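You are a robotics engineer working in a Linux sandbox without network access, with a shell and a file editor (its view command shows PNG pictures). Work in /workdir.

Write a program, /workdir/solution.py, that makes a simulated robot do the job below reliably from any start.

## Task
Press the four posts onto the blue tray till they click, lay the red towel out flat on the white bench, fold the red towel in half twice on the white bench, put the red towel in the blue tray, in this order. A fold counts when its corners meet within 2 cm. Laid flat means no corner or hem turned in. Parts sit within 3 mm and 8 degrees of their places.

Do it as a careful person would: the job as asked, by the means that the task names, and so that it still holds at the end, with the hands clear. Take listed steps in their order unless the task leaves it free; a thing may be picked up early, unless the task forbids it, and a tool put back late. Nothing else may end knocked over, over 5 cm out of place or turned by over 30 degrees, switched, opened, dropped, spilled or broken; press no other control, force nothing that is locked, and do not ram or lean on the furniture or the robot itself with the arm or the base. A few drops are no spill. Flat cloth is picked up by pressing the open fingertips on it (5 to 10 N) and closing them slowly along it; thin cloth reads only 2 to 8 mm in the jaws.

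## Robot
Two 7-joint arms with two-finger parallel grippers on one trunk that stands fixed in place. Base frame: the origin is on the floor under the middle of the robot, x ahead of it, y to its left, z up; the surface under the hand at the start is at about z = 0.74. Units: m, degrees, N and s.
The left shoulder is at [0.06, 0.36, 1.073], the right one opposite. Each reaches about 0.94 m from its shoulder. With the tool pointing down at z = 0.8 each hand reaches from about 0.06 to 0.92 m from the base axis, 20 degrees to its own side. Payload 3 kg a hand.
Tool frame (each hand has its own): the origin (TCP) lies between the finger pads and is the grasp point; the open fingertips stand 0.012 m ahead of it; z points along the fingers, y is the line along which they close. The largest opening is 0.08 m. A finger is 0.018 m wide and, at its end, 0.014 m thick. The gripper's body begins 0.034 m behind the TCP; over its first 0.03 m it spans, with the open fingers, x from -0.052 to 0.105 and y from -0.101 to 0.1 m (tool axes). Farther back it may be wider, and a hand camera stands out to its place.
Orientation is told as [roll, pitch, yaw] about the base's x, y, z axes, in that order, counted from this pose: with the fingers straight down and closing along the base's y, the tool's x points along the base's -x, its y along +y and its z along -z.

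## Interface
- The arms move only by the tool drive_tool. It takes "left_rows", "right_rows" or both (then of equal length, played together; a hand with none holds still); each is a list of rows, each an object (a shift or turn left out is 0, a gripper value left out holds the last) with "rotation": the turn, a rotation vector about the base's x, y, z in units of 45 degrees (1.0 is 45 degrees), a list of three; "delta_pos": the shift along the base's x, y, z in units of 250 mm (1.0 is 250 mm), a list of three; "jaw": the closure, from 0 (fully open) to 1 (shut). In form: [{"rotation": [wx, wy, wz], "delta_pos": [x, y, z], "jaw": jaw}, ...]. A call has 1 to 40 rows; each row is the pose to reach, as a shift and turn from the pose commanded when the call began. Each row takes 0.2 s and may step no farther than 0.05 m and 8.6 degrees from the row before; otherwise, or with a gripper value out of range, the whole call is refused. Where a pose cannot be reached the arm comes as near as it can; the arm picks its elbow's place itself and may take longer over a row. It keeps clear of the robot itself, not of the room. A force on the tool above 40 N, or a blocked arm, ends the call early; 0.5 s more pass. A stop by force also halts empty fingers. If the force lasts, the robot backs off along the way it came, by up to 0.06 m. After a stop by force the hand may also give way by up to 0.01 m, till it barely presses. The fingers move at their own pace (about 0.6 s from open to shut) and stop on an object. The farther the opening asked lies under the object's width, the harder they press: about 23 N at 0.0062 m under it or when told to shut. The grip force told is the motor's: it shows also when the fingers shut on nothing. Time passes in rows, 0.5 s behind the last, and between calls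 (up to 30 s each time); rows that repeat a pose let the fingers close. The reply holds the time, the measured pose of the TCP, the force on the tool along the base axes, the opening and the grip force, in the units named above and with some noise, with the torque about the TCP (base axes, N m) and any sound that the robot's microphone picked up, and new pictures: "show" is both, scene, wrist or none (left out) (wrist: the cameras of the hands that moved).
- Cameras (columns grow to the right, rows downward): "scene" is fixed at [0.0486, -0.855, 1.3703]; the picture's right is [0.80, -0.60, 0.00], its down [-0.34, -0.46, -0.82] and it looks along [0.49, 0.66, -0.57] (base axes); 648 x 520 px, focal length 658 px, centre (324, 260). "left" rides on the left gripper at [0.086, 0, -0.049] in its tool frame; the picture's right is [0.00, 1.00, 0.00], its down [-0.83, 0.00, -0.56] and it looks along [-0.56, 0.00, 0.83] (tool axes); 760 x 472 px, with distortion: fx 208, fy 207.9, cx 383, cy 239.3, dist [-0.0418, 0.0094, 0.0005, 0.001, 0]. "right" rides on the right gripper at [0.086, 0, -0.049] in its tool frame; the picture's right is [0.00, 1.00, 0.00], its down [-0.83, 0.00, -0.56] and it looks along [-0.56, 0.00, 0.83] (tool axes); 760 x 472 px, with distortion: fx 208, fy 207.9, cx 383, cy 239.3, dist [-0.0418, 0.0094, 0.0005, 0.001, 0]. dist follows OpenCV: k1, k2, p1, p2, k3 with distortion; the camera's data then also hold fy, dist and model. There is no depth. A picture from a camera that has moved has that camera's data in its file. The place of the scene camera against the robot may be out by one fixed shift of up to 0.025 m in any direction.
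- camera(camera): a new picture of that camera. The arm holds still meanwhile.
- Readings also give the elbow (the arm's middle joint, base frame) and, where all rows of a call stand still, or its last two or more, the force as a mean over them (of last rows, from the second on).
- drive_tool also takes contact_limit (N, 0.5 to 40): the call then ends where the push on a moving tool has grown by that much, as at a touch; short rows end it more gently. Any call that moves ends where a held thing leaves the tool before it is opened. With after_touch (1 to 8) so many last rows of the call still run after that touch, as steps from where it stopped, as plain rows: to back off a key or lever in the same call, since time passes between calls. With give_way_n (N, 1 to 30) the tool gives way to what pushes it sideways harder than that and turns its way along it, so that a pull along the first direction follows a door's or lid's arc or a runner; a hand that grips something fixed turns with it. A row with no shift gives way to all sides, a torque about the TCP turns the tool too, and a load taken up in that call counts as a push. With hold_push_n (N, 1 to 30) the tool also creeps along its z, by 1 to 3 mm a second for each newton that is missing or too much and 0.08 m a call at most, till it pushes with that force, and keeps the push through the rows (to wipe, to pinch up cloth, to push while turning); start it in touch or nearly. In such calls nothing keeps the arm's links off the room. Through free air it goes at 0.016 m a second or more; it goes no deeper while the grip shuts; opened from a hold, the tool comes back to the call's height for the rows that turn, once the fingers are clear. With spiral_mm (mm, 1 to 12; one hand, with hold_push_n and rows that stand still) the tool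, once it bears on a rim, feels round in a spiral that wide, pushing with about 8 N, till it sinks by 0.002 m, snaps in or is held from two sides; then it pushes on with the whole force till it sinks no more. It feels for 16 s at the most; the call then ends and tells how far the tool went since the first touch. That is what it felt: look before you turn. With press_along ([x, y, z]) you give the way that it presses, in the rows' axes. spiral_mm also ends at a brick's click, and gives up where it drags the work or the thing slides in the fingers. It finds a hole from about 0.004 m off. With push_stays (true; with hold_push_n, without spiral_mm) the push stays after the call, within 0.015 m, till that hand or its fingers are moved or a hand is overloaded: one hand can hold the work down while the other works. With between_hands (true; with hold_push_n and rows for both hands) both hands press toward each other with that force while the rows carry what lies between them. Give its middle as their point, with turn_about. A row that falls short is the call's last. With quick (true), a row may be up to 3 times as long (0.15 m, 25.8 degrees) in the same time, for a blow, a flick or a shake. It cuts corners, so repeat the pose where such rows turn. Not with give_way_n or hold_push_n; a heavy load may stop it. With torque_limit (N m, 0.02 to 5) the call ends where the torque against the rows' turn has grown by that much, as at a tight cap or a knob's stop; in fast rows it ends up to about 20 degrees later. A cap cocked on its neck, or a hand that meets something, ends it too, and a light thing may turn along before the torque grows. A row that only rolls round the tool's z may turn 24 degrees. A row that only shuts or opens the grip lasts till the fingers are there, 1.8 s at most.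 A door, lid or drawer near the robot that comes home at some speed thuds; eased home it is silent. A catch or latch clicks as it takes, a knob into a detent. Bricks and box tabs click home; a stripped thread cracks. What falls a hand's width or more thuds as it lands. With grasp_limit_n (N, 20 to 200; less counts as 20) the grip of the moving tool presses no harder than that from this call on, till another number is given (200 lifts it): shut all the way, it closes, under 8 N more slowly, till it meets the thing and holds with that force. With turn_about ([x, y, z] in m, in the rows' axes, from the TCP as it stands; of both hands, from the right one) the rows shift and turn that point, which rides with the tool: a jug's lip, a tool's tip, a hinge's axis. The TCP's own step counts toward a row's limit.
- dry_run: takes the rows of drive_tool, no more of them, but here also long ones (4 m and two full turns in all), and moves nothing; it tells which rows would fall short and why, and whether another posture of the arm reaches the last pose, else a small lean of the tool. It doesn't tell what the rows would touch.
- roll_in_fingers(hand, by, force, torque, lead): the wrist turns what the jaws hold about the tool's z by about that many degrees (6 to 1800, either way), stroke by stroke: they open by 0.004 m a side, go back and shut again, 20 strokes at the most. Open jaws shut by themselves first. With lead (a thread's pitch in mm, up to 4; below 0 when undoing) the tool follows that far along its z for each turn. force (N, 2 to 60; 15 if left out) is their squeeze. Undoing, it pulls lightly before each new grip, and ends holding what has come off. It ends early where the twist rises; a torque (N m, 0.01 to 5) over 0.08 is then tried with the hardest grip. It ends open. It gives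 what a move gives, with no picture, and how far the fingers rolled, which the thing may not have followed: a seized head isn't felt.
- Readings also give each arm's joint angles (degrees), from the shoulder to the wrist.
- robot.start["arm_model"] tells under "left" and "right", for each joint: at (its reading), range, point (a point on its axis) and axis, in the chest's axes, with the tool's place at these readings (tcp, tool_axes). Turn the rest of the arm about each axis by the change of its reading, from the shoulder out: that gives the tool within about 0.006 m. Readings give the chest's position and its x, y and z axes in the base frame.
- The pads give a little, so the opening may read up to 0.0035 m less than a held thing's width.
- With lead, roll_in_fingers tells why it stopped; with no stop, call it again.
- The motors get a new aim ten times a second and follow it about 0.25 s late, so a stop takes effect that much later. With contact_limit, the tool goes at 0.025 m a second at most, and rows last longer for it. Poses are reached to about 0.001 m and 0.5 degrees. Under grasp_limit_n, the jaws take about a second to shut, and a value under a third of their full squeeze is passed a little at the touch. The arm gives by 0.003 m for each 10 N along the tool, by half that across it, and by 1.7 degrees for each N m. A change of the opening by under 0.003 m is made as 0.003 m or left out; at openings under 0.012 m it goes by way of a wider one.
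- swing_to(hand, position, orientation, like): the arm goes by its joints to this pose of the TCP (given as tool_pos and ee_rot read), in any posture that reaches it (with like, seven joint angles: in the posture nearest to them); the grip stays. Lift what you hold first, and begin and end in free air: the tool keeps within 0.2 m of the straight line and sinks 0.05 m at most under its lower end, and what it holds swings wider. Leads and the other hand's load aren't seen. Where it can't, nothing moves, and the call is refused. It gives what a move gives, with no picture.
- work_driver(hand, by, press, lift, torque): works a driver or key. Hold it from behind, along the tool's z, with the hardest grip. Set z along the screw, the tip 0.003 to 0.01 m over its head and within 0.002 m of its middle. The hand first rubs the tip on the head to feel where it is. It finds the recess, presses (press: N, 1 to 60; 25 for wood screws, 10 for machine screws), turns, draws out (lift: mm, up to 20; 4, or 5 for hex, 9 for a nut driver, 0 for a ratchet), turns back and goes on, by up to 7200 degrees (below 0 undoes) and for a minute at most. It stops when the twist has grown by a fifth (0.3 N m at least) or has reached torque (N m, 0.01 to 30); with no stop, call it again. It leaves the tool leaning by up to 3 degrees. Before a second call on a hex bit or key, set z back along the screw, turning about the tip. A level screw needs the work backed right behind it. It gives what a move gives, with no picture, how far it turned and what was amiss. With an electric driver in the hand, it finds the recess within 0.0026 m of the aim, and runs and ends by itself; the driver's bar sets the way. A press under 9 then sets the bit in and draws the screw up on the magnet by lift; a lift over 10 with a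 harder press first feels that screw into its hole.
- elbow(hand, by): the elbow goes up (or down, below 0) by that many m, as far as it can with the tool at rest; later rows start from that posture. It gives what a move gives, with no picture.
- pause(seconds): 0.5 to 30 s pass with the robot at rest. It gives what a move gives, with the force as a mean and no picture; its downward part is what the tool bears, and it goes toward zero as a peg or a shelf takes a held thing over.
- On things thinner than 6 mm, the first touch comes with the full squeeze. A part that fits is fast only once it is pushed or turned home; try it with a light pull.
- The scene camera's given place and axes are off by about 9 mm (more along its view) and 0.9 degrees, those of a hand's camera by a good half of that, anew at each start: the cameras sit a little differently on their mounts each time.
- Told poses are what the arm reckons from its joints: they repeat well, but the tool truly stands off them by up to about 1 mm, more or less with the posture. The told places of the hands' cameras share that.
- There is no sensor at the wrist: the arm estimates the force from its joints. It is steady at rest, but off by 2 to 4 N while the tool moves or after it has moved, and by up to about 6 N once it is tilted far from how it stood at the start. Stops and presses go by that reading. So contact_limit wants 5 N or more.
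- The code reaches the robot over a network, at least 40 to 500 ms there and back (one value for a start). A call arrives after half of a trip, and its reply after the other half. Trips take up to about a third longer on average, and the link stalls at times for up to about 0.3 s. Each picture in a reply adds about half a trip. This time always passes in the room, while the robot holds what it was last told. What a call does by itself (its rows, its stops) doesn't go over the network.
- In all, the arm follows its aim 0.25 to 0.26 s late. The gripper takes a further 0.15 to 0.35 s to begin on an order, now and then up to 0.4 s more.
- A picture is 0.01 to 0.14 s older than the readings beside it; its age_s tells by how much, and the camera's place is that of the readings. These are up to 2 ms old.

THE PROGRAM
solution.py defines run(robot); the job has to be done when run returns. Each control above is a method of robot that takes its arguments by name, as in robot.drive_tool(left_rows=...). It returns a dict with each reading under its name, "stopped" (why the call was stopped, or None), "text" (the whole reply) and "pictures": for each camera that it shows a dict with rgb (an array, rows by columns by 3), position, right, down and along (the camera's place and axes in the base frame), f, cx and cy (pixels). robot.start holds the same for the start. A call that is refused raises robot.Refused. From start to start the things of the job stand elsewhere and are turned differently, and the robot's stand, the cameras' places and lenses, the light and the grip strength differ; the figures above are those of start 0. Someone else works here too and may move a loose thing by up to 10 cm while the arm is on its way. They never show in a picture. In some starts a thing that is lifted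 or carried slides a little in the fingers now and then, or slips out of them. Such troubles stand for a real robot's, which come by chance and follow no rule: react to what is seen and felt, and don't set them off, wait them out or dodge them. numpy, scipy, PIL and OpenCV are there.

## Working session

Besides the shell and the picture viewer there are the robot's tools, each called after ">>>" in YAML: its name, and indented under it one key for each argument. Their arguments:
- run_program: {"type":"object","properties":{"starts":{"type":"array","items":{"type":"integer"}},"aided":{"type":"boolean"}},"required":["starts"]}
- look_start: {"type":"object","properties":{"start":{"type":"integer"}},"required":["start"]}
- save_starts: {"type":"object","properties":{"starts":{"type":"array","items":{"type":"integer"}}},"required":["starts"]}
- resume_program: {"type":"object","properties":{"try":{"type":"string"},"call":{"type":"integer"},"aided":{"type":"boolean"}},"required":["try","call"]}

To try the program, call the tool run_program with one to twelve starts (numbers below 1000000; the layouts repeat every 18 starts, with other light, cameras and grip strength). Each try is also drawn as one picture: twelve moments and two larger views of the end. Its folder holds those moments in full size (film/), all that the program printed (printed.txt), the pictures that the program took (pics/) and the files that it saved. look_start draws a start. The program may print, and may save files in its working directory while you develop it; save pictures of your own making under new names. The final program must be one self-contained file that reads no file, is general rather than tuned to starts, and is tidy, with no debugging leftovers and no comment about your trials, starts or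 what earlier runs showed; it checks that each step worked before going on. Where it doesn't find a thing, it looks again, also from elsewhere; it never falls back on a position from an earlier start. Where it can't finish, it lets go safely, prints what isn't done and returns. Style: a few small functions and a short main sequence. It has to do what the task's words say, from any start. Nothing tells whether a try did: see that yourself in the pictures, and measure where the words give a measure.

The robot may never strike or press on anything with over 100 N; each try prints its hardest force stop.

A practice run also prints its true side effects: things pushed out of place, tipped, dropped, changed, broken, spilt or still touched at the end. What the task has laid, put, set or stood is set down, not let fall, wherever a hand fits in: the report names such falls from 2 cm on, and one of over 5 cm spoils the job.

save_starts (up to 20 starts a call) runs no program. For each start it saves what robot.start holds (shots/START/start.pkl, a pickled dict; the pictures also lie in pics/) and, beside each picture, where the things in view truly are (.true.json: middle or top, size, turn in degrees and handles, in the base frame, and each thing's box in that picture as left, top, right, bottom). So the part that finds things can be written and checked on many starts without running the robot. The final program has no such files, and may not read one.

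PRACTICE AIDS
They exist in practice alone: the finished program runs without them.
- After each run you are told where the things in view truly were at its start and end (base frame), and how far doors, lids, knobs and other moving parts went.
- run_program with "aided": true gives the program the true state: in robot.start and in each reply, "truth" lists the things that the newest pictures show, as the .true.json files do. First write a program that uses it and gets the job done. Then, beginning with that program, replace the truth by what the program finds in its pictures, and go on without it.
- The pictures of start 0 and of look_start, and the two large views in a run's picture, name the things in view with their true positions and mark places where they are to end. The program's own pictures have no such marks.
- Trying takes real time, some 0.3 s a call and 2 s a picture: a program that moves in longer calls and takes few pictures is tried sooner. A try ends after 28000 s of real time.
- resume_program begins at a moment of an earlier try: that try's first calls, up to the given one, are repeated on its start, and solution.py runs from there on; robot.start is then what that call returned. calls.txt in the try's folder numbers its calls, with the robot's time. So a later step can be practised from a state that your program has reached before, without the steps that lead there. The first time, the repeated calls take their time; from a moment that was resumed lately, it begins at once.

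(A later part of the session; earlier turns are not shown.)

```bash
cd /workdir; cat src/50_cloth.py src/60_towel.py
```

```text
# ---------------------------------------------------------------- handling cloth

PINCH_Z, HOVER = BENCH + 0.016, 0.11
# A pinch has the TCP at these places (outward, leftward) from a corner's tip as the jaws are open and shut. Its styles
# are the hand's turn from the outward direction, its added tilt and their cost.
# Fingers that start on the cloth take its top layer only; one that starts beside it scoops up all layers.
Pinch = namedtuple('Pinch', 'open shut opening styles')
ANY_PINCH = Pinch((-.02, 0), (-.02, 0), .04, [(flip + skew, 0, abs(skew) / 25) for flip in (0, 180) for skew in (0, -30, 30, -60, 60)])
# An end is held a flap's length from its hem and a little inside its sides; the flap is rolled up in the jaws.
FLAP, INSET = 0.05, 0.012


def scoops(pair):
    """The places (corner, pinch) for the two corners of an end: one finger holds the cloth, the other sweeps the hem in."""
    outward, opening, places = bearing(pair[1].tip - pair[0].tip) - 90, FLAP + .006, []
    for corner, side in zip(pair, (1, -1)):
        ends = [spin(45 * side) @ [part * opening - FLAP, side * (INSET + 1.4 * max(corner.blunt - .008, 0))] for part in (.5, 0)]
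        styles = [(135 * side + flip, tilt, abs(tilt) / 40 + flip / 400) for flip in (0, 180) for tilt in (0, -12, 12, -24)]
        places.append((corner._replace(outward=outward - 45 * side), Pinch(*ends, opening, styles)))
    return places


def leaning(arm, spot, height, yaw):
    """A pose whose fingers lean outward where the arm is stretched, and inward where it is cramped."""
    reach = spot - arm.shoulder
    far, most = np.hypot(np.linalg.norm(reach), height - .1), 22 + 80 * height
    lean = 250 * (far - np.clip(far, .36, .68)) * unit(reach) @ heading(yaw)
    return np.array([*spot, PINCH_Z + height, yaw, -np.clip(lean, -most, most)])


def above(pose):
    """A pose to hover over a grip, drawn back along the fingers."""
    return raised(pose, HOVER) + [*(HOVER * np.tan(np.radians(pose[4])) * heading(pose[3])), 0, 0, 0]


# A station (x, y, height, facing) places the middle between the hands and turns the held edge to face a way.
# Steps (back, height) count from where that edge is to end.

def trailing(depth, inset=.014):
    """Steps that let a hanging towel down, its free hem first, and draw it out flat."""
    return [(depth + .075, depth - inset + .03), (depth + .035, depth - inset - .015), (inset + .01, .03), (inset, .025), (inset, .003)]


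def course(start, end, steps):
    """The stations from a grip on the bench up, round and through the steps; the seventh is the first step."""
    lay = np.array([(*(end[:2] - back * heading(end[3])), height, end[3]) for back, height in steps])
    lifted = start + [.7, .7, 1, 0] * (lay[0] - start)
    return np.array([start + [0, 0, .04, 0], *np.linspace(lifted, lay[0], 6), *lay[1:]])


def carried(arm, grip, start, stations):
    """The poses of a hand that has a grip at one station and keeps it through others."""
    added = [0, 0, 0, 0, grip[4] - leaning(arm, grip[:2], 0, grip[3])[4]]
    return [leaning(arm, [x, y] + spin(facing - start[3]) @ (grip[:2] - start[:2]), height, grip[3] + facing - start[3]) + added
            for x, y, height, facing in stations]


def stroke(cell, starts):
    """Smooth cloth from a (pose, direction) of each hand on: one fingertip pins it, the other is raised a little and wipes."""
    cell.drive({arm: [raised(pose, .04)] * 3 for arm, (pose, _) in starts.items()}, speed=.12, opening=0)
    cell.drive({arm: [raised(pose, .007)] for arm, (pose, _) in starts.items()}, speed=.1)
    cell.call('drive_tool', hold_push_n=4, **{
        f'{arm.name}_rows': [{'jaw': float(1 - part), 'delta_pos': [*(part * MAX_OPENING / 2 * heading(way) / .25).tolist(), 0.0],
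                              'rotation': [*(2 / 45 * heading(way - 90)).tolist(), 0.0]} for part in [0] * 5 + [*np.linspace(.1, 1, 8), 1]]
        for arm, (_, way) in starts.items()})
    lift_off(cell, starts)


def lift_off(cell, arms):
    cell.drive({arm: [raised(arm.pose, .035), above(arm.pose)] for arm in arms}, speed=.12)


def plan_together(choices):
    """From each arm's (ways, extra costs), the cheapest plans on which the arms keep apart; or None."""
    plans = {}
    for arm, (ways, extra) in choices.items():
        found = arm.plan(ways, extra, swing=False, opening=.04, alone=True, count=200)
        plans[arm] = list({(way.tobytes(), *np.round(posture[:5] / 30)): (cost, posture, way)
                           for cost, posture, way in found[::-1]}.values())
        if not found:
            return None
    if len(plans) == 1:
        return {arm: min(plans[arm], key=lambda plan: plan[0])}
    paths = densify(np.array([[way[0], *way] for found in plans.values() for _, _, way in found]), .05, 15)
    bodies = []
    for (arm, found), own in zip(plans.items(), np.split(paths, [len(paths) - len(plans[arm])])):
        joints = [np.array([posture for _, posture, _ in found])]
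        for poses in own.swapaxes(0, 1):
            joints.append(arm.inverse(poses, joints[-1])[0])
        centres, radii = arm.spheres(np.hstack(joints).reshape(-1, 7), .04)
        bodies.append(zip(found, centres.reshape(len(found), len(joints), -1, 3)))
    near = []  # DEV
    for (one, ours), (other, theirs) in sorted(itertools.product(*bodies), key=lambda both: both[0][0][0] + both[1][0][0]):
        if gap_between(ours, theirs, radii).min() > 0:
            return dict(zip(plans, (one, other)))
        g = gap_between(ours, theirs, radii); near.append((round(g.min(), 3), int(g.argmin()), len(g), round(one[0], 1), round(other[0], 1), one[2][1, 3:].round().tolist(), other[2][1, 3:].round().tolist()))  # DEV
    log('TOO NEAR', near[0], max(near))  # DEV
    return None


class Hold:
    """One hand or two at the towel's rim, each with its pinch, and the course along which they are to carry it."""

    def __init__(self, cell, places, facing):
        self.cell = cell
        self.corners, self.pinches = ({arm: place[part] for arm, place in places.items()} for part in (0, 1))
        self.spots = {arm: corner.tip + spin(corner.outward) @ pinch.shut for arm, (corner, pinch) in places.items()}
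        self.start = np.array([*np.mean(list(self.spots.values()), 0), 0, facing])
        self.stations = self.plans = self.grips = self.middle = None

    def plan(self, stations):
        """Find postures in which the hands can go through the stations. Tells whether there are any."""
        self.stations, choices = stations, {}
        for arm, pinch in self.pinches.items():
            ways = []
            for turn, tilt, _ in pinch.styles:
                grip = leaning(arm, self.spots[arm], 0, self.corners[arm].outward + turn) + [0, 0, 0, 0, tilt]
                opened = np.array([*(self.corners[arm].tip + spin(self.corners[arm].outward) @ pinch.open), *grip[2:]])
                poses = carried(arm, grip, self.start, self.stations)
                ways.append([above(grip), opened, grip, *poses, above(poses[-1])])
            choices[arm] = ways, [cost for _, _, cost in pinch.styles]
        self.plans = plan_together(choices)
        log('HOLD', [a.name for a in self.spots], self.start, stations[-1], self.plans and np.array([p[0] for p in self.plans.values()]))  # DEV
        return self.plans is not None

    @property
    def cost(self):
        return sum(plan[0] for plan in self.plans.values())

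    def hover(self):
        """Swing the hands over their places. Tells whether they got there."""
        for arm, plan in sorted(self.plans.items(), key=lambda item: -item[0].side):
            if arm.other not in self.plans:
                arm.other.park()
            if np.isinf(arm.rate_swings(plan[1][None])[0]):
                arm.park()
            if np.isinf(arm.rate_swings(plan[1][None])[0]) or arm.take_up([plan]) is None:
                return False
        return True

    def aim(self, arm, skew=0):
        """The pose at a hand's place as a close look shows it; None if the towel has been moved."""
        corner, pinch, planned = self.corners[arm], self.pinches[arm], self.plans[arm][2][1]
        seen = Outline(self.cell, arm.look(), corner.tip)
        sharp = seen.corner_near(corner.tip, corner.outward, .03) if corner.blunt < .012 else None
        log('AIM', arm.name, skew, sharp and sharp.tip - corner.tip, np.linalg.norm(seen.rim - corner.tip, axis=1).min())  # DEV
        if not sharp and np.linalg.norm(seen.rim - corner.tip, axis=1).min() > .025 + corner.blunt:
            return None
        self.corners[arm] = corner = corner._replace(tip=(sharp or corner).tip)
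        spot = corner.tip + spin(corner.outward + skew) @ pinch.open
        return np.array([*spot, planned[2], planned[3] + skew, planned[4]])

    def work_jaws(self, arms, parts, **options):
        """Take the jaws through parts of their openings, each hand moving as its pinch asks."""
        rows = {}
        for arm in arms:
            pinch, turn = self.pinches[arm], arm.pose[3] - self.plans[arm][2][1, 3]
            way = spin(self.corners[arm].outward + turn) @ np.subtract(pinch.open, pinch.shut)
            rows[f'{arm.name}_rows'] = [{'jaw': float(max(1 - part * pinch.opening / MAX_OPENING, 0)),
                                         'delta_pos': [*((part - parts[0]) * way / .25).tolist(), 0.0]} for part in parts]
        return self.cell.call('drive_tool', **rows, **options)

    def shut(self, arms):
        """Press the fingertips down and close them slowly, going on where a snag stops them."""
        parts = [1] * 4 + [*np.linspace(1, .3, 7), 0, 0]
        for push in (7, 4, 3):
            if not self.work_jaws(arms, parts, hold_push_n=push)['stopped']:
                break
            parts = [*np.linspace(max(arm.read('grip_width') / self.pinches[arm].opening for arm in arms), .3, 6), 0, 0]

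    def holds(self, arm):
        return .0007 < arm.read('grip_width') < .02

    def take(self):
        """Press the open fingertips down and close them along the bench; a hand that misses tries again, turned a little."""
        waiting = list(self.plans)
        for skew in (0, 20, -20, 10) if self.hover() else ():
            grips = {arm: self.aim(arm, skew) for arm in waiting}
            if any(grip is None for grip in grips.values()):
                break
            self.work_jaws(grips, [1])
            self.cell.drive({arm: [raised(grip, .03), raised(grip, .006)] for arm, grip in grips.items()}, speed=.1)
            self.shut(grips)
            self.cell.drive({arm: [raised(arm.pose, .012)] for arm in grips}, speed=.06)
            log('PINCH', [a.name for a in grips], np.array([a.read('grip_width') for a in grips]))  # DEV
            waiting = [arm for arm in self.plans if not self.holds(arm)]
            if not waiting:
                self.settle_grips()
                return True
            self.let_go(waiting, press=False)
        self.let_go([arm for arm in self.plans if arm not in waiting], press=False)
        return False

    def settle_grips(self, slack=.002):
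        """Centre the grips on the first station, as far apart as the hands now stand."""
        span = np.linalg.norm(np.ptp([arm.pose[:2] for arm in self.plans], axis=0))
        self.grips = {arm: np.array([*(self.start[:2] + unit(self.spots[arm] - self.start[:2]) * (span - slack) / 2), *way[1, 2:]])
                      for arm, (_, _, way) in self.plans.items()}

    def follow(self, stations, speed=.16):
        """Move without setting the towel swinging, and go on to the end if it slips. Tells whether it is still held."""
        ways = {arm: carried(arm, grip, self.start, stations) for arm, grip in self.grips.items()}
        if self.cell.drive(ways, speed=speed, ease=5)['stopped']:
            self.cell.drive({arm: poses[-1:] for arm, poses in ways.items()}, speed=speed)
        return all(map(self.holds, ways))

    def stretch(self):
        """Draw the hanging towel taut between the hands."""
        left, right = self.cell.left, self.cell.right
        apart = right.pose[:2] + .58 * unit(left.pose[:2] - right.pose[:2])
        left.move([[*apart, *left.pose[2:]]], speed=.025, contact_limit=7)
        self.settle_grips(.008)
        log('SPAN', np.linalg.norm(left.pose[:2] - right.pose[:2]))  # DEV

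    def let_go(self, arms, press=True):
        """Open the jaws, if need be pressing lightly to smooth the pleat, and lift the hands off."""
        if arms:
            self.work_jaws(arms, *([[0] * 4 + [*np.linspace(.3, 1.1, 6)]] if press else [[.6]]), **({'hold_push_n': 4} if press else {}))
            lift_off(self.cell, arms)

    def unroll(self):
        """Let go of a scooped end, and stroke its flap out forward from behind."""
        way = self.stations[-1, 3]
        starts = {arm: (np.array([*(arm.pose[:2] - .038 * heading(way)), PINCH_Z, *arm.pose[3:]]), way) for arm in self.grips}
        self.cell.drive({arm: [arm.pose] * 4 + [raised(arm.pose, .04)] for arm in self.grips}, speed=.1, opening=.02)
        stroke(self.cell, starts)


# ---------------------------------------------------------------- the towel

HALF, QUARTER = np.array([TOWEL[1] / 2, TOWEL[0]]), np.array([TOWEL[0] / 2, TOWEL[1] / 2])
SQUARE = np.array(list(itertools.product(np.linspace(-.5, .5, 7), repeat=2)))
FLANKS = [(0, 42), (42, 0), (6, 48), (48, 6)]  # the square's points that the hands may take next


def look_at_towel(cell, spot, distance=.4):
    """The towel's whole outline: seen from over a spot, else from over the part in sight or from elsewhere."""
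    others = [(cell.front + .27, cell.tray[1] + y) for y in (.45, .1, .7)]
    for _ in range(6):
        arm = cell.right if spot[1] < cell.tray[1] + .15 else cell.left
        arm.other.park()
        view = arm.look_at(spot, distance, tilts=(25, 15, 0, -15))
        towel = Outline(cell, view) if view else None
        if towel and towel.area > .01 and not towel.cut.any() and np.linalg.norm(towel.middle - spot) < .15:
            towel_truth(cell, 'seen')  # DEV
            return towel
        if towel and towel.area > .003:
            spot, distance = towel.middle, min(distance + .05, .5)
        elif others:
            spot = others.pop(0)
    raise Unfinished('the towel was not found')


def strain(arm, spots, height=0):
    reach = np.hypot(np.linalg.norm(spots - arm.shoulder, axis=-1), max(height - .1, 0))
    return np.maximum((reach - .7) / .08, (.44 - reach) / .07).clip(0) ** 2


def handiest_end(hold, facing, size, steps):
    """The cost of the best place to lay the towel with a size (depth, width), facing a way, and the station there."""
    cell, turn = hold.cell, facing - hold.start[3]
    middles = level_grid(cell.front + np.arange(.1, .45, .015), cell.tray[1] + np.arange(.2, .8, .015))[..., :2].reshape(-1, 2)
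    rim = middles[:, None] + (SQUARE * size) @ spin(facing).T
    room = np.min([cell.beside_tray(rim) - .1, cell.before_leaflet(rim, BENCH) - .055,
                   3 * (rim[..., 0] - cell.front - .03), .5 * (cell.end - .2 - rim[..., 1])], axis=(0, 2))
    costs = (np.minimum(room, 0) / .025) ** 2 + (turn / 120) ** 2
    costs += np.min([strain(cell.left, rim[:, a]) + strain(cell.right, rim[:, b]) for a, b in FLANKS], 0)
    ends = middles + size[0] / 2 * heading(facing)
    for arm, spot in hold.spots.items():
        hands = ends + spin(turn) @ (spot - hold.start[:2])
        costs += np.max([strain(arm, hands - back * heading(facing), height) for back, height in steps], 0) + strain(arm, spot)
    return costs.min() + np.linalg.norm(ends[costs.argmin()] - hold.start[:2]), np.array([*ends[costs.argmin()], 0, facing])


def best_hold(options, steps, tries=5):
    """Of options (cost, end, hold), the cheapest hold that the arms can carry through; or None."""
    for _, end, hold in sorted(options, key=lambda option: option[0])[:tries]:
        if hold.plan(course(hold.start, end, steps)):
            hold.middle = end[:2] - (steps[1][0] - .035) / 2 * heading(end[3])
            return hold
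    return None


def two_handed(cell, towel, places, steps, flip):
    """Options for taking two places (corner, pinch), one in each hand, and laying the towel down, flipped or as it lies."""
    options = []
    for right, left in (places, places[::-1]):
        across = 90 + wrap(bearing(left[0].tip - right[0].tip) - 90)
        side = 90 if ((left[0].tip - towel.middle) @ heading(across + 90) > 0) != flip else -90
        if abs(across - 90) < 125:
            hold = Hold(cell, {cell.right: right, cell.left: left}, across + side)
            for final in (45, 60, 70, 80, 90, 100, 110):
                cost, end = handiest_end(hold, final + side, TOWEL, steps)
                options.append((cost + ((final - 90) / 20) ** 2 + ((across - 90) / 120) ** 2, end, hold))
    return options


def hold_by_pair(cell, towel, tried):
    """A hold on two corners that seem to end a long hem or, failing that, on two that lie opposite; or None.
    A layer that lies over the hem falls open only if the towel is flipped."""
    ranked, steps = [], trailing(TOWEL[0])
    for pair in itertools.combinations(towel.corners, 2):
        poorer, better = sorted(pair, key=lambda corner: corner.merit)
        line = better.tip - poorer.tip
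        span, merit = np.linalg.norm(line), poorer.merit + better.merit
        repeats = sum(all(np.linalg.norm(spots - corner.tip, axis=1).min() < .05 for corner in pair) for spots in tried)
        if 25 < abs(wrap(better.outward - bearing(line))) < 65 and .45 < span < .54 and better.merit > .5:
            covered = towel.runs_along(poorer.tip, better.tip) < .5
            ranked.append((2 + merit - 15 * abs(span - TOWEL[1]) - 1.2 * covered - 1.5 * repeats, pair, covered or repeats > 1))
        elif span > .5:
            ranked.append((.5 * merit + 5 * (span - .6) - .3 * repeats, pair, False))
    log('PAIRS', [(round(m, 2), np.round([c.tip for c in p], 2).tolist(), f) for m, p, f in ranked])  # DEV
    return first(best_hold(two_handed(cell, towel, [(corner, ANY_PINCH) for corner in pair], steps, flip), steps)
                 for score, pair, flip in sorted(ranked, key=lambda item: -item[0])[:4] if score > -.4)


def hold_by_one(cell, towel, tried):
    """A hold on the likeliest of the towel's own corners, or on any spot of its rim; or None."""
    spots = towel.rim[::len(towel.rim) // 8]
    corners = towel.corners + [Corner(spot, bearing(spot - towel.middle), 0, -1) for spot in spots]
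    steps, size = trailing(.58, .02), np.array([.58, .2])

    def promise(corner):
        repeats = sum(np.linalg.norm(spots - corner.tip, axis=1).min() < .04 for spots in tried)
        return corner.merit + np.linalg.norm(corner.tip - towel.middle) - .5 * repeats

    for corner in sorted(corners, key=promise, reverse=True):
        holds = [Hold(cell, {arm: (corner, ANY_PINCH)}, corner.outward) for arm in (cell.left, cell.right)]
        hold = best_hold([(*handiest_end(hold, corner.outward + wrap(facing - corner.outward), size, steps), hold)
                          for hold in holds for facing in (-105, -90, -75, 75, 90, 105)], steps)
        if hold:
            return hold
    return None


def lay_out(cell, towel, tried):
    """Hang the towel up and lay it down more open. Hung by one corner it shows the opposite one; hung by these, the others."""
    hold = hold_by_pair(cell, towel, tried) or hold_by_one(cell, towel, tried)
    if hold is None:
        raise Unfinished('the towel lies out of reach')
    if not hold.take():
        tried.append(np.array([*hold.spots.values()]))
        return towel.middle
    if hold.follow(hold.stations[:7], .22) and len(hold.grips) == 2:
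        hold.stretch()
    if hold.follow(hold.stations[6:]):
        tried.append(np.array([arm.pose[:2] for arm in hold.grips]))
    hold.let_go(hold.grips)
    return hold.middle


def turn_over(cell, towel, corners):
    """Lay the open towel down on its other face, which brings what was tucked under to the top. Tells where it lies then."""
    steps, options = trailing(TOWEL[0], FLAP), []
    for pair in (corners[1:3], [corners[3], corners[0]]):
        options += [(cost + 40 * (pair[0].blunt + pair[1].blunt), end, hold)
                    for cost, end, hold in two_handed(cell, towel, scoops(pair), steps, True)]
    hold = best_hold(options, steps, 14)
    if hold is None or not hold.take():
        return None
    hold.follow(hold.stations[:7], .22)
    scene(cell, 'hung')  # DEV
    hold.follow(hold.stations[6:])
    hold.unroll()
    return hold.middle


def wipe(cell, corner):
    """Stroke a corner outward, from behind whatever of it may lie turned in."""
    start = (-max(.036 + 1.6 * corner.blunt, .06), 0)
    pinch = Pinch(start, start, MAX_OPENING, [(turn, tilt, abs(tilt) / 25) for turn in (-90, 90) for tilt in (0, -15, 15)])
    holds = [Hold(cell, {arm: (corner, pinch)}, corner.outward) for arm in (cell.left, cell.right)]
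    end = holds[0].start + [*(MAX_OPENING / 2 * heading(corner.outward)), .003, 0]
    hold = min((hold for hold in holds if hold.plan([end])), key=lambda hold: hold.cost, default=None)
    if hold and hold.hover():
        arm, = hold.plans
        pose = hold.aim(arm)
        if pose is not None:
            stroke(cell, {arm: (pose, corner.outward)})
            arm.look()  # DEV


def faults(towel, corners, slack):
    """The corners that are turned in, or that end a side which is too short."""
    tips = np.array([corner.tip for corner in corners])
    short = np.tile(TOWEL, 2) - np.linalg.norm(np.roll(tips, -1, 0) - tips, axis=1) > 1.5 * slack
    return [corner for k, corner in enumerate(corners) if corner.blunt > slack or short[k] or short[k - 1]]


def spread_towel(cell, spot):
    """Lay the towel out flat, with no corner or hem turned in."""
    tried, mends = [], 0
    for _ in range(18):
        towel = look_at_towel(cell, spot)
        corners = towel.as_rectangle(TOWEL, .055)
        if corners is None:
            spot = lay_out(cell, towel, tried)
            continue
        faulty, spot = faults(towel, corners, .009 + .001 * max(mends - 3, 0)), towel.middle
        log('FAULTS', mends, len(faulty))  # DEV
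        if not faulty:
            return towel
        mends += 1
        if mends % 2:
            for corner in faulty:
                wipe(cell, corner)
        else:
            spot = first([turn_over(cell, towel, corners), spot])
    raise Unfinished('the towel could not be laid flat')
```

```bash
cd /workdir; cat src/70_fold.py src/80_tray.py src/90_main.py src/40_outline.py
```

```text
# ---------------------------------------------------------------- sliding and folding

def axis_near(towel, lie):
    """The direction of the towel's long axis that is nearest to one believed."""
    return lie + wrap(2 * (box_round(towel.rim)[3] - lie)) / 2


def slide(cell, start, goal, turn):
    """Press the open fingertips on the towel's middle, and shift and turn it. Tells what part of that one hand could do."""
    height = floor_at(cell, start) - BENCH + .004
    for part in (1, .5, .25):
        choices = []
        for arm in (cell.left, cell.right):
            lines = [[leaning(arm, start + along * (goal - start), height, yaw + along * turn) for along in np.linspace(0, part, 4)]
                     for yaw in range(0, 360, 30)]
            ways = [[above(line[0]), *line, above(line[-1])] for line in lines]
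            choices += [(cost, arm, ways) for cost, _, _ in arm.plan(ways, swing=False, alone=True, count=1)]
        for _, arm, ways in sorted(choices, key=lambda choice: choice[0]):
            arm.other.park()
            way = arm.swing(ways)
            if way is not None:
                arm.move([raised(way[1], .03), raised(way[1], .004)], speed=.12, opening=MAX_OPENING)
                push = {'hold_push_n': 5, 'press_along': [0, 0, -1]}
                arm.set_jaws([MAX_OPENING] * 8, **push)
                arm.move(raised(way[2:-1], arm.pose[2] - way[1, 2]), speed=.06, **push)
                arm.move([raised(arm.pose, .03), above(arm.pose)], speed=.12)
                log('SLID', arm.name, part, start, goal, turn)  # DEV
                return part
    raise Unfinished('the towel lies out of reach')


def shift_towel(cell, towel, lie, goal, turn):
    """Slide the towel, whose long axis points along lie, toward a place, turning it. Returns its outline and lie then.
    A single layer would wrinkle ahead of the fingers, so it is pulled by its leading edge and not turned."""
    middle, length, _, _ = box_round(towel.rim)
    lead = np.zeros(2)
    if length > .45:
        turn, lead = 0, unit(goal - middle) / np.abs(unit(goal - middle) @ spin(lie) / (TOWEL[::-1] / 2 - .03)).max()
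    part = slide(cell, middle + lead, goal + lead, 1.05 * turn)
    towel = look_at_towel(cell, middle + part * (goal - middle), .2 + .4 * length)
    return towel, axis_near(towel, lie + part * turn)


def hold_for_fold(cell, pair, size, pulls=(0, .05, .1, .15, .2)):
    """The best hold on an end's two corners to lift it till half of the towel hangs, and carry it over; or None.
    The hands pull the towel back as they lift it, if that brings the other end into better reach."""
    facing, half = bearing(pair[1].tip - pair[0].tip) + 90, size[1] / 2 - FLAP
    steps = [(0, half + .03), (half + .03) * heading(60), (half, .07), (1.43 * half, .004 if size is TOWEL else .008)]
    places, holds = sorted(scoops(pair), key=lambda place: place[0].tip @ heading(50)), []
    for pull in pulls:
        hold = Hold(cell, dict(zip((cell.right, cell.left), places)), facing)
        crease = hold.start[:2] + np.array([(.05 - pull, across * size[0]) for across in (-.5, 0, .5)]) @ spin(facing).T
        stations = [hold.start + [0, 0, .03, 0], *(hold.start + [*((ahead - pull) * heading(facing)), height, 0] for ahead, height in steps)]
        if room_for(cell, crease) > 0 and hold.plan(np.array(stations)):
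            holds.append((hold.cost + 5 * pull, hold))
    return min(holds, key=lambda option: option[0], default=(0, None))[1]


def room_for(cell, spots):
    """How far spots stay on the free part of the bench."""
    return np.min([cell.beside_tray(spots) - .015, cell.before_leaflet(spots, BENCH) - .005, spots[..., 0] - cell.front], axis=(0, -1))


def place_for_fold(cell, towel, size, ends):
    """The nearest place in which the towel can be folded well from one of its ends, and the turn that it needs; or None."""
    places, lies = [], ends if size is TOWEL else range(-90, 270, 10)
    for x, y, lie in itertools.product(np.arange(.14, .33, .02), np.arange(.3, .65, .03), lies):
        middle = np.array([cell.front + x, cell.tray[1] + y])
        tips = middle + (ROUND * size[::-1] / 2) @ spin(lie).T
        if room_for(cell, middle + (SQUARE * size[::-1]) @ spin(lie).T) > .01 and -20 < wrap(2 * lie + 90) / 2 + 45 < 110:
            hands = np.array([sorted(middle + (ahead * size[1] * heading(lie) + np.outer([-.5, .5], size[0] * heading(lie + 90))),
                                     key=lambda spot: spot @ heading(50)) for ahead in (.4, -.25)])
            cost = strain(cell.right, hands[:, 0]).sum() + strain(cell.left, hands[:, 1]).sum()
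            turn = min((wrap(lie - end) for end in ends), key=abs)
            places.append((cost + 4 * np.linalg.norm(middle - towel.middle) + abs(turn) / 60, middle, turn, tips))
    for _, middle, turn, tips in sorted(places, key=lambda place: place[0])[:40]:
        hold = hold_for_fold(cell, [Corner(tip, 0, 0, 1) for tip in tips[:2]], size, (0, .1))
        if hold and hold.cost < 2.2:
            return middle, turn
    return None


def meet_corners(hold, creased):
    """The poses in which the hands are to come down, by the corners that their cameras show below.
    A creased side stands up from the bench, and so tells wrongly how far aside it lies."""
    station, ahead, aside = hold.stations[-1], {}, []
    turn = spin(station[3])
    for arm, grip in hold.grips.items():
        spot, slant = carried(arm, grip, hold.start, [station])[0][:2], wrap(hold.corners[arm].outward - station[3])
        expected = spot + turn @ (spin(slant) @ hold.pinches[arm].shut * [1, -1] - [.009, 0])
        below = Outline(hold.cell, arm.look(), spot).corner_near(expected, station[3] + slant / 3, .09)
        log('BELOW', arm.name, below and below.tip, below and (below.tip - expected) @ turn, below and below.blunt)  # DEV
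        if below:
            ahead[arm], shift = (below.tip - expected) @ turn
            aside += [shift] if creased is None or heading(hold.corners[arm].outward) @ heading(creased) < 0 else []
    shifts = {arm: turn @ [ahead.get(arm, sum(ahead.values())), np.mean(aside or [0])] for arm in hold.grips}
    return {arm: carried(arm, grip, hold.start, [station + [*shifts[arm], 0, 0]])[0] for arm, grip in hold.grips.items()}


def carry_over(hold, creased):
    """Bring the held end down on the other one. Tells whether it stayed in the hands."""
    cell, ahead = hold.cell, np.array([*heading(hold.start[3]), 0, 0, 0])
    towel_truth(cell, 'taken')  # DEV
    hold.follow(hold.stations[:2], .14)
    held = hold.follow(hold.stations[2:-1], .14)
    ends = meet_corners(hold, creased)
    towel_truth(cell, 'near')  # DEV
    cell.drive({arm: [raised(end - .02 * ahead, .025), end] for arm, end in ends.items()}, speed=.1, ease=3)
    hold.unroll()
    for a in hold.grips: a.look()  # DEV
    return held


def fold_towel(cell, towel, size, lie, ends=(0, 180)):
    """Fold the towel in half, by the end that its long axis points to (0) or by the other (180).
    Returns its outline and the direction from its middle to the crease, or None."""
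    for attempt in range(6):
        lie, corners = axis_near(towel, lie), towel.as_rectangle(size, .04)
        if corners is None:
            return None
        pairs = {end: max(corners[:2], corners[2:], key=lambda pair: pair[0].tip @ heading(lie + end)) for end in ends}
        holds = {end: hold for end in ends if (hold := hold_for_fold(cell, pairs[end], size))}
        if attempt < 2 and all(hold.cost > 2.5 for hold in holds.values()) or not holds:
            place = place_for_fold(cell, towel, size, [lie + end for end in ends])
            log('PLACE', place)  # DEV
            if place is not None:
                towel, lie = shift_towel(cell, towel, lie, *place)
                continue
        if not holds:
            if size is TOWEL:
                turn_over(cell, towel, corners)
            return None
        end = min(holds, key=lambda end: holds[end].cost)
        hold = holds[end]
        if hold.take():
            held = carry_over(hold, None if size is TOWEL else lie - 90)
            towel = look_at_towel(cell, hold.stations[-1, :2] + (FLAP - size[1] / 4) * heading(hold.start[3]), .33)
            return (towel, lie + end) if held and towel.as_rectangle(HALF if size is TOWEL else QUARTER, .03) else None
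        towel = look_at_towel(cell, towel.middle)
    return None


# ---------------------------------------------------------------- into the tray

# The folded towel is drawn in between two posts by its heart, the corner where both creases meet. Its side is 1 if the
# short edge then trails on the left and -1 if on the right. The heart's ways through a long and a short side of the tray
# are given as (inside the rim, toward that side, height).
WAYS_IN = [np.array([(-.03, 0, .012), (-.005, 0, .03), (.07, -.02, .03), (.11, -.02, .022), (.18, .02, .022), (.22, .02, .03),
                     (.278, 0, .03), (.278, 0, .02)]),
           np.array([(-.03, -.055, .012), (-.005, -.055, .04), (.09, -.065, .04), (.15, -.068, .025), (.24, -.072, .022),
                     (.305, -.078, .022), (.305, -.078, .018)])]
TO_HEART, HEART_ANGLE = np.linalg.norm(QUARTER) / 2, bearing(QUARTER[::-1])
HEART_PINCH = Pinch((-.02, 0), (-.02, 0), .065, [(turn, tilt, tilt / 30) for turn in (0, 180) for tilt in (0, 15)])


def way_in(cell, side):
    """The cost of the best way into the tray, and the heart's stations along it."""
    options = []
    for quarter, skew in itertools.product(range(4), range(-15, 26, 5)):
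        inward, (inside, aside, heights) = cell.tray[2] + 90 * quarter, WAYS_IN[quarter % 2].T
        aside = side * (aside + (inside - .1) * np.tan(np.radians(skew)) * (inside < (.25, .1)[quarter % 2]))
        spots = cell.tray[:2] + np.c_[inside - TRAY_HALF[quarter % 2], aside] @ spin(inward).T
        facing = inward + side * skew
        rim = spots[0] - TO_HEART * heading(facing) + (SQUARE * QUARTER[::-1]) @ spin(facing + side * HEART_ANGLE).T
        room = min(cell.before_leaflet(rim, BENCH).min() - .015, (rim[:, 0].min() - cell.front + .03) / 2, 0)
        if heading(inward)[1] < -.3:
            cost = quarter % 2 + (skew / (20, 10)[quarter % 2]) ** 2 + (room / .012) ** 2
            options.append((cost, np.c_[spots, heights, np.full(len(spots), facing)]))
    return min(options, key=lambda option: option[0])


def bring_to_tray(cell, towel, lie, side):
    """Slide the folded towel till its heart points into the tray. Returns its outline and lie, and the way in."""
    for _ in range(6):
        locate_tray(cell)
        stations = way_in(cell, side)[1]
        goal, wanted = stations[0, :2] - TO_HEART * heading(stations[0, 3]), stations[0, 3] + side * HEART_ANGLE
        log('STAGING', box_round(towel.rim)[0] - goal, wrap(wanted - lie))  # DEV
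        if np.linalg.norm(box_round(towel.rim)[0] - goal) < .02 and abs(wrap(wanted - lie)) < 7:
            return towel, lie, stations
        towel, lie = shift_towel(cell, towel, lie, goal, wrap(wanted - lie))
    raise Unfinished('the folded towel could not be brought to the tray')


def draw_in(cell, towel, lie, side, stations):
    """Take the heart and draw the towel over the tray's rim. Tells whether the heart was taken."""
    corners, outward = towel.as_rectangle(QUARTER, .04), lie - side * 45
    if corners is None:
        raise Unfinished('the towel has come unfolded')
    heart = max(corners, key=lambda corner: corner.tip @ heading(outward))._replace(outward=outward)
    facing = stations[0, 3] + wrap(lie - side * HEART_ANGLE - stations[0, 3])
    holds = [Hold(cell, {arm: (heart, HEART_PINCH)}, facing) for arm in (cell.right, cell.left)]
    stations = np.array([holds[0].start + [0, 0, .012, 0], *(stations[1:] + [*(spin(outward) @ HEART_PINCH.shut), 0, 0])])
    hold = next((hold for hold in holds if hold.plan(stations)), None)
    if hold is None:
        raise Unfinished('the folded towel could not be drawn into the tray')
    if not hold.take():
        return False
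    scene(cell, 'taken'); hold.follow(stations[:3], .08); scene(cell, 'gate'); hold.follow(stations[3:5], .08); scene(cell, 'half in'); stations = stations[5:]  # DEV
    hold.follow(stations, .08)
    scene(cell, 'in')  # DEV
    hold.let_go(hold.grips, press=False)
    return True


def put_in_tray(cell, towel, lie, side):
    """Bring the folded towel to the tray, draw it in and square it up there."""
    for _ in range(3):
        towel, lie, stations = bring_to_tray(cell, towel, lie, side)
        drawn = draw_in(cell, towel, lie, side, stations)
        towel = look_at_towel(cell, cell.tray[:2] if drawn else towel.middle, .3)
        lie = axis_near(towel, lie)
        if cell.beside_tray(towel.middle) < 0:
            break
    for _ in range(4):
        log('INSIDE', cell.beside_tray(towel.rim).max(), wrap(2 * (cell.tray[2] + 90 - lie)) / 2)  # DEV
        if cell.beside_tray(towel.rim).max() < -.006:
            return
        if cell.beside_tray(towel.middle) < 0:
            towel, lie = shift_towel(cell, towel, lie, cell.tray[:2], wrap(2 * (cell.tray[2] + 90 - lie)) / 2)
    raise Unfinished('the towel does not lie wholly in the tray')


# ---------------------------------------------------------------- the job

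def spread_and_fold(cell, spot):
    """Lay the towel flat and fold it twice, starting afresh if a fold goes wrong. Returns its outline, lie and side."""
    for _ in range(3):
        towel = spread_towel(cell, spot)
        log('STAGE flat', cell.readings['time_s'])  # DEV
        spot, folded = towel.middle, fold_towel(cell, towel, TOWEL, 90)
        log('STAGE fold1', bool(folded), cell.readings['time_s'])  # DEV
        if folded:
            towel, first_crease = folded
            costs = {side: way_in(cell, side)[0] for side in (1, -1)}
            ends = [90 + 90 * side for side in costs if costs[side] < min(costs.values()) + 1]
            folded = fold_towel(cell, towel, HALF, first_crease + 90, ends)
            log('STAGE fold2', bool(folded), cell.readings['time_s'])  # DEV
        if folded:
            towel, second_crease = folded
            side = 1 if abs(wrap(second_crease - first_crease + 90)) < 90 else -1
            return towel, axis_near(towel, second_crease + 90 * side), side
    raise Unfinished('the towel could not be folded')


def do_job(cell):
    survey(cell)
    fit_posts(cell)
    log('STAGE posts done', cell.readings['time_s'])  # DEV
    spot = cell.heap.data.mean(0) if cell.heap else np.array([cell.front + .27, cell.tray[1] + .45])
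    cell.heap, cell.loose = None, []
    cell.left.park()
    cell.end = find_end(cell, cell.left.look())
    put_in_tray(cell, *spread_and_fold(cell, spot))
    log('STAGE done', cell.readings['time_s'])  # DEV


def clear_hand(arm):
    """Set down whatever the hand still holds, and take it away from the work."""
    if arm.read('grip_force') > 5 and arm.read('grip_width') > .0007:
        arm.move([[*arm.pose[:2], PINCH_Z, *arm.pose[3:]]], contact_limit=8)
        arm.set_jaws([POST_OPENING] * 2)
        lift_off(arm.cell, [arm])
    arm.park()


def run(robot):
    cell = Cell(robot)
    for step, subject in ((do_job, cell), (clear_hand, cell.left), (clear_hand, cell.right)):
        try:
            step(subject)
        except (Unfinished, robot.Refused) as trouble:
            print('Not done:', trouble)
        except Exception: log(traceback.format_exc()); print('FAILED')  # DEV
# ---------------------------------------------------------------- seeing the towel

PIXEL = 0.0015
Corner = namedtuple('Corner', 'tip outward blunt merit')
ROUND = np.array([(1, -1), (1, 1), (-1, 1), (-1, -1)])


class Outline:
    """The towel as a picture from a hand's camera shows it from above: its rim and the corners of that."""

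    def __init__(self, cell, view, near=None, z=BENCH + .004):
        self.origin = np.array([cell.front - .04, cell.tray[1] - .2])
        grid = level_grid(self.origin[0] + np.arange(0, BENCH_DEPTH + .04, PIXEL), np.arange(self.origin[1], cell.end, PIXEL), z)
        r, g, b = np.moveaxis(view.sample(grid), -1, 0) + .01
        pixels = view.pixels(grid)
        fingers = (pixels[..., 1] > 308) & (np.abs(pixels[..., 0] - view.lens[0, 2]) < 190)
        seen = (g > 1) & ~fingers & (view.eye[2] - z > .3 * np.linalg.norm(grid - view.eye, axis=-1))
        redness = cv2.GaussianBlur(np.log(r / g), (0, 0), 1)
        redness -= np.percentile(redness[seen & (b < 1.2 * r) & (g > .6 * np.median(g[seen]))], 30)
        cloth = (seen & (redness > .15) & (b > .72 * g) & (cell.before_leaflet(grid[..., :2], z) > 0)).astype(np.uint8)
        cloth = cv2.morphologyEx(cloth, cv2.MORPH_OPEN, np.ones((2, 2)), anchor=(0, 0), borderValue=0)
        cloth = cv2.morphologyEx(np.pad(cloth, 10), cv2.MORPH_CLOSE, cv2.getStructuringElement(cv2.MORPH_ELLIPSE, (17, 17)))
        rims = cv2.findContours(cloth[10:-10, 10:-10], cv2.RETR_EXTERNAL, cv2.CHAIN_APPROX_NONE)[0]
        if near is not None:
            rims = [rim for rim in rims if cv2.pointPolygonTest(rim, (near - self.origin)[::-1] / PIXEL, True) > -.06 / PIXEL]
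        rim = max(rims, key=cv2.contourArea, default=np.zeros((1, 1, 2), np.int32))
        inside = cv2.drawContours(np.zeros(seen.shape, np.uint8), [rim], 0, 1, cv2.FILLED)
        self.area, self.rim = cv2.contourArea(rim) * PIXEL ** 2, self.origin + PIXEL * rim[:, 0, ::-1]
        self.middle = self.origin + PIXEL * np.argwhere(inside).mean(0)
        self.cut = cv2.erode(seen.astype(np.uint8), np.ones((9, 9)))[rim[:, 0, 1], rim[:, 0, 0]] == 0
        slopes = np.gradient(cv2.GaussianBlur(np.clip(redness, 0, .6), (0, 0), 1.5))
        self.stripes = (slopes[0] + 1j * slopes[1]) * cv2.erode(inside, np.ones((9, 9)))
        self.corners = self.find_corners() if self.area > .001 else []

    def weave(self, spot):
        """Four times the stripes' direction near a spot, as a complex number that is longer the more they agree."""
        low = np.maximum(((spot - self.origin - .033) / PIXEL).astype(int), 0)
        slopes = self.stripes[low[0]:low[0] + 44, low[1]:low[1] + 44]
        return (np.abs(slopes) * np.exp(4j * np.angle(slopes))).sum() / (np.abs(slopes).sum() + 1e-6)

    def find_corners(self):
        """The rim's corners. Merit is near 1 for square ones along the stripes, as the towel's own are if they lie free."""
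        closed = np.vstack([self.rim, self.rim[:1]])
        lengths = np.r_[0, np.cumsum(np.linalg.norm(np.diff(closed, axis=0), axis=1))]
        rim = np.column_stack([np.interp(np.arange(0, lengths[-1], .002), lengths, part) for part in closed.T])
        ahead, behind = (np.roll(rim, shift, 0) - rim for shift in (-18, 18))
        angles = (bearing(behind.T) - bearing(ahead.T)) % 360
        corners = []
        for k in np.flatnonzero((angles < 130) & (angles == minimum_filter1d(angles, 31, mode='wrap'))):
            sides = [np.take(rim, k + way * np.arange(5, 24), 0, mode='wrap') for way in (1, -1)]
            ways = [unit(side[-6:].mean(0) - side[:6].mean(0)) for side in sides]
            meeting = np.linalg.lstsq(np.column_stack([ways[0], -ways[1]]), sides[1].mean(0) - sides[0].mean(0), rcond=None)[0]
            tip = sides[0].mean(0) + meeting[0] * ways[0]
            blunt = np.linalg.norm(tip - rim[k])
            outward, angle = bearing(-ways[0] - ways[1]), abs(wrap(bearing(ways[1]) - bearing(ways[0])))
            weave = -(self.weave(rim[k] - .04 * heading(outward)) * np.exp(-4j * np.radians(outward))).real
            if not self.cut[np.linalg.norm(self.rim - rim[k], axis=1) < .02].any():
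                merit = max(0, .5 + 1.3 * weave - max(abs(angle - 83) - 12, 0) / 50 - 25 * max(blunt - .005, 0))
                corners.append(Corner(rim[k] + (tip - rim[k]) * min(1, .005 / (blunt + 1e-6)), outward, blunt, merit))
        return corners

    def corner_near(self, spot, outward, within):
        """The corner nearest to a spot that points about that way; or None."""
        fitting = [corner for corner in self.corners
                   if np.linalg.norm(corner.tip - spot) < within and abs(wrap(corner.outward - outward)) < 40]
        return min(fitting, key=lambda corner: np.linalg.norm(corner.tip - spot), default=None)

    def runs_along(self, start, end):
        """Near 1 if the stripes on top follow the line between two spots of the rim, near 0 if another layer covers it."""
        inward = .035 * unit(self.middle - (start + end) / 2)
        weaves = np.array([self.weave(spot + inward) for spot in np.linspace(start, end, 9)[2:-2]])
        return np.sort((weaves / np.abs(weaves).mean() * np.exp(-4j * np.radians(bearing(end - start)))).real)[:3].mean()

    def as_rectangle(self, size, slack):
        """Where the straight sides meet, counterclockwise from a short side on, if the towel lies as a rectangle of this size.
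        Each of these corners is as blunt as the rim stays off it."""
        middle, length, width, yaw = box_round(self.rim)
        half, corners = np.array([length, width]) / 2, []
        for signs in ROUND:
            inside, lines = half - (self.rim - middle) @ spin(yaw) * signs, []
            for depth, along in (inside.T, inside.T[::-1]):
                side = (depth < .045) & (along > .4 * half.min()) & (along < 1.2 * half.min())
                if side.sum() < 20:
                    return None
                lines.append(np.polyfit(along[side], depth[side], 1))
            (a, b), (c, d) = lines
            tip = middle + spin(yaw) @ (signs * (half - np.linalg.solve([[1, -a], [-c, 1]], [b, d])))
            blunt = max(-cv2.pointPolygonTest(self.rim.astype(np.float32), tip.tolist(), True), 0)
            corners.append(Corner(tip, yaw + bearing(signs), blunt, 1))
        tips = np.array([corner.tip for corner in corners])
        sides = np.linalg.norm(np.roll(tips, -1, 0) - tips, axis=1)
        log('RECT', sides, self.area / np.prod(size), np.array([c.blunt for c in corners]))  # DEV
        return corners if np.abs(sides - np.tile(size, 2)).max() < slack and self.area > (1 - 4 * slack) * np.prod(size) else None
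```

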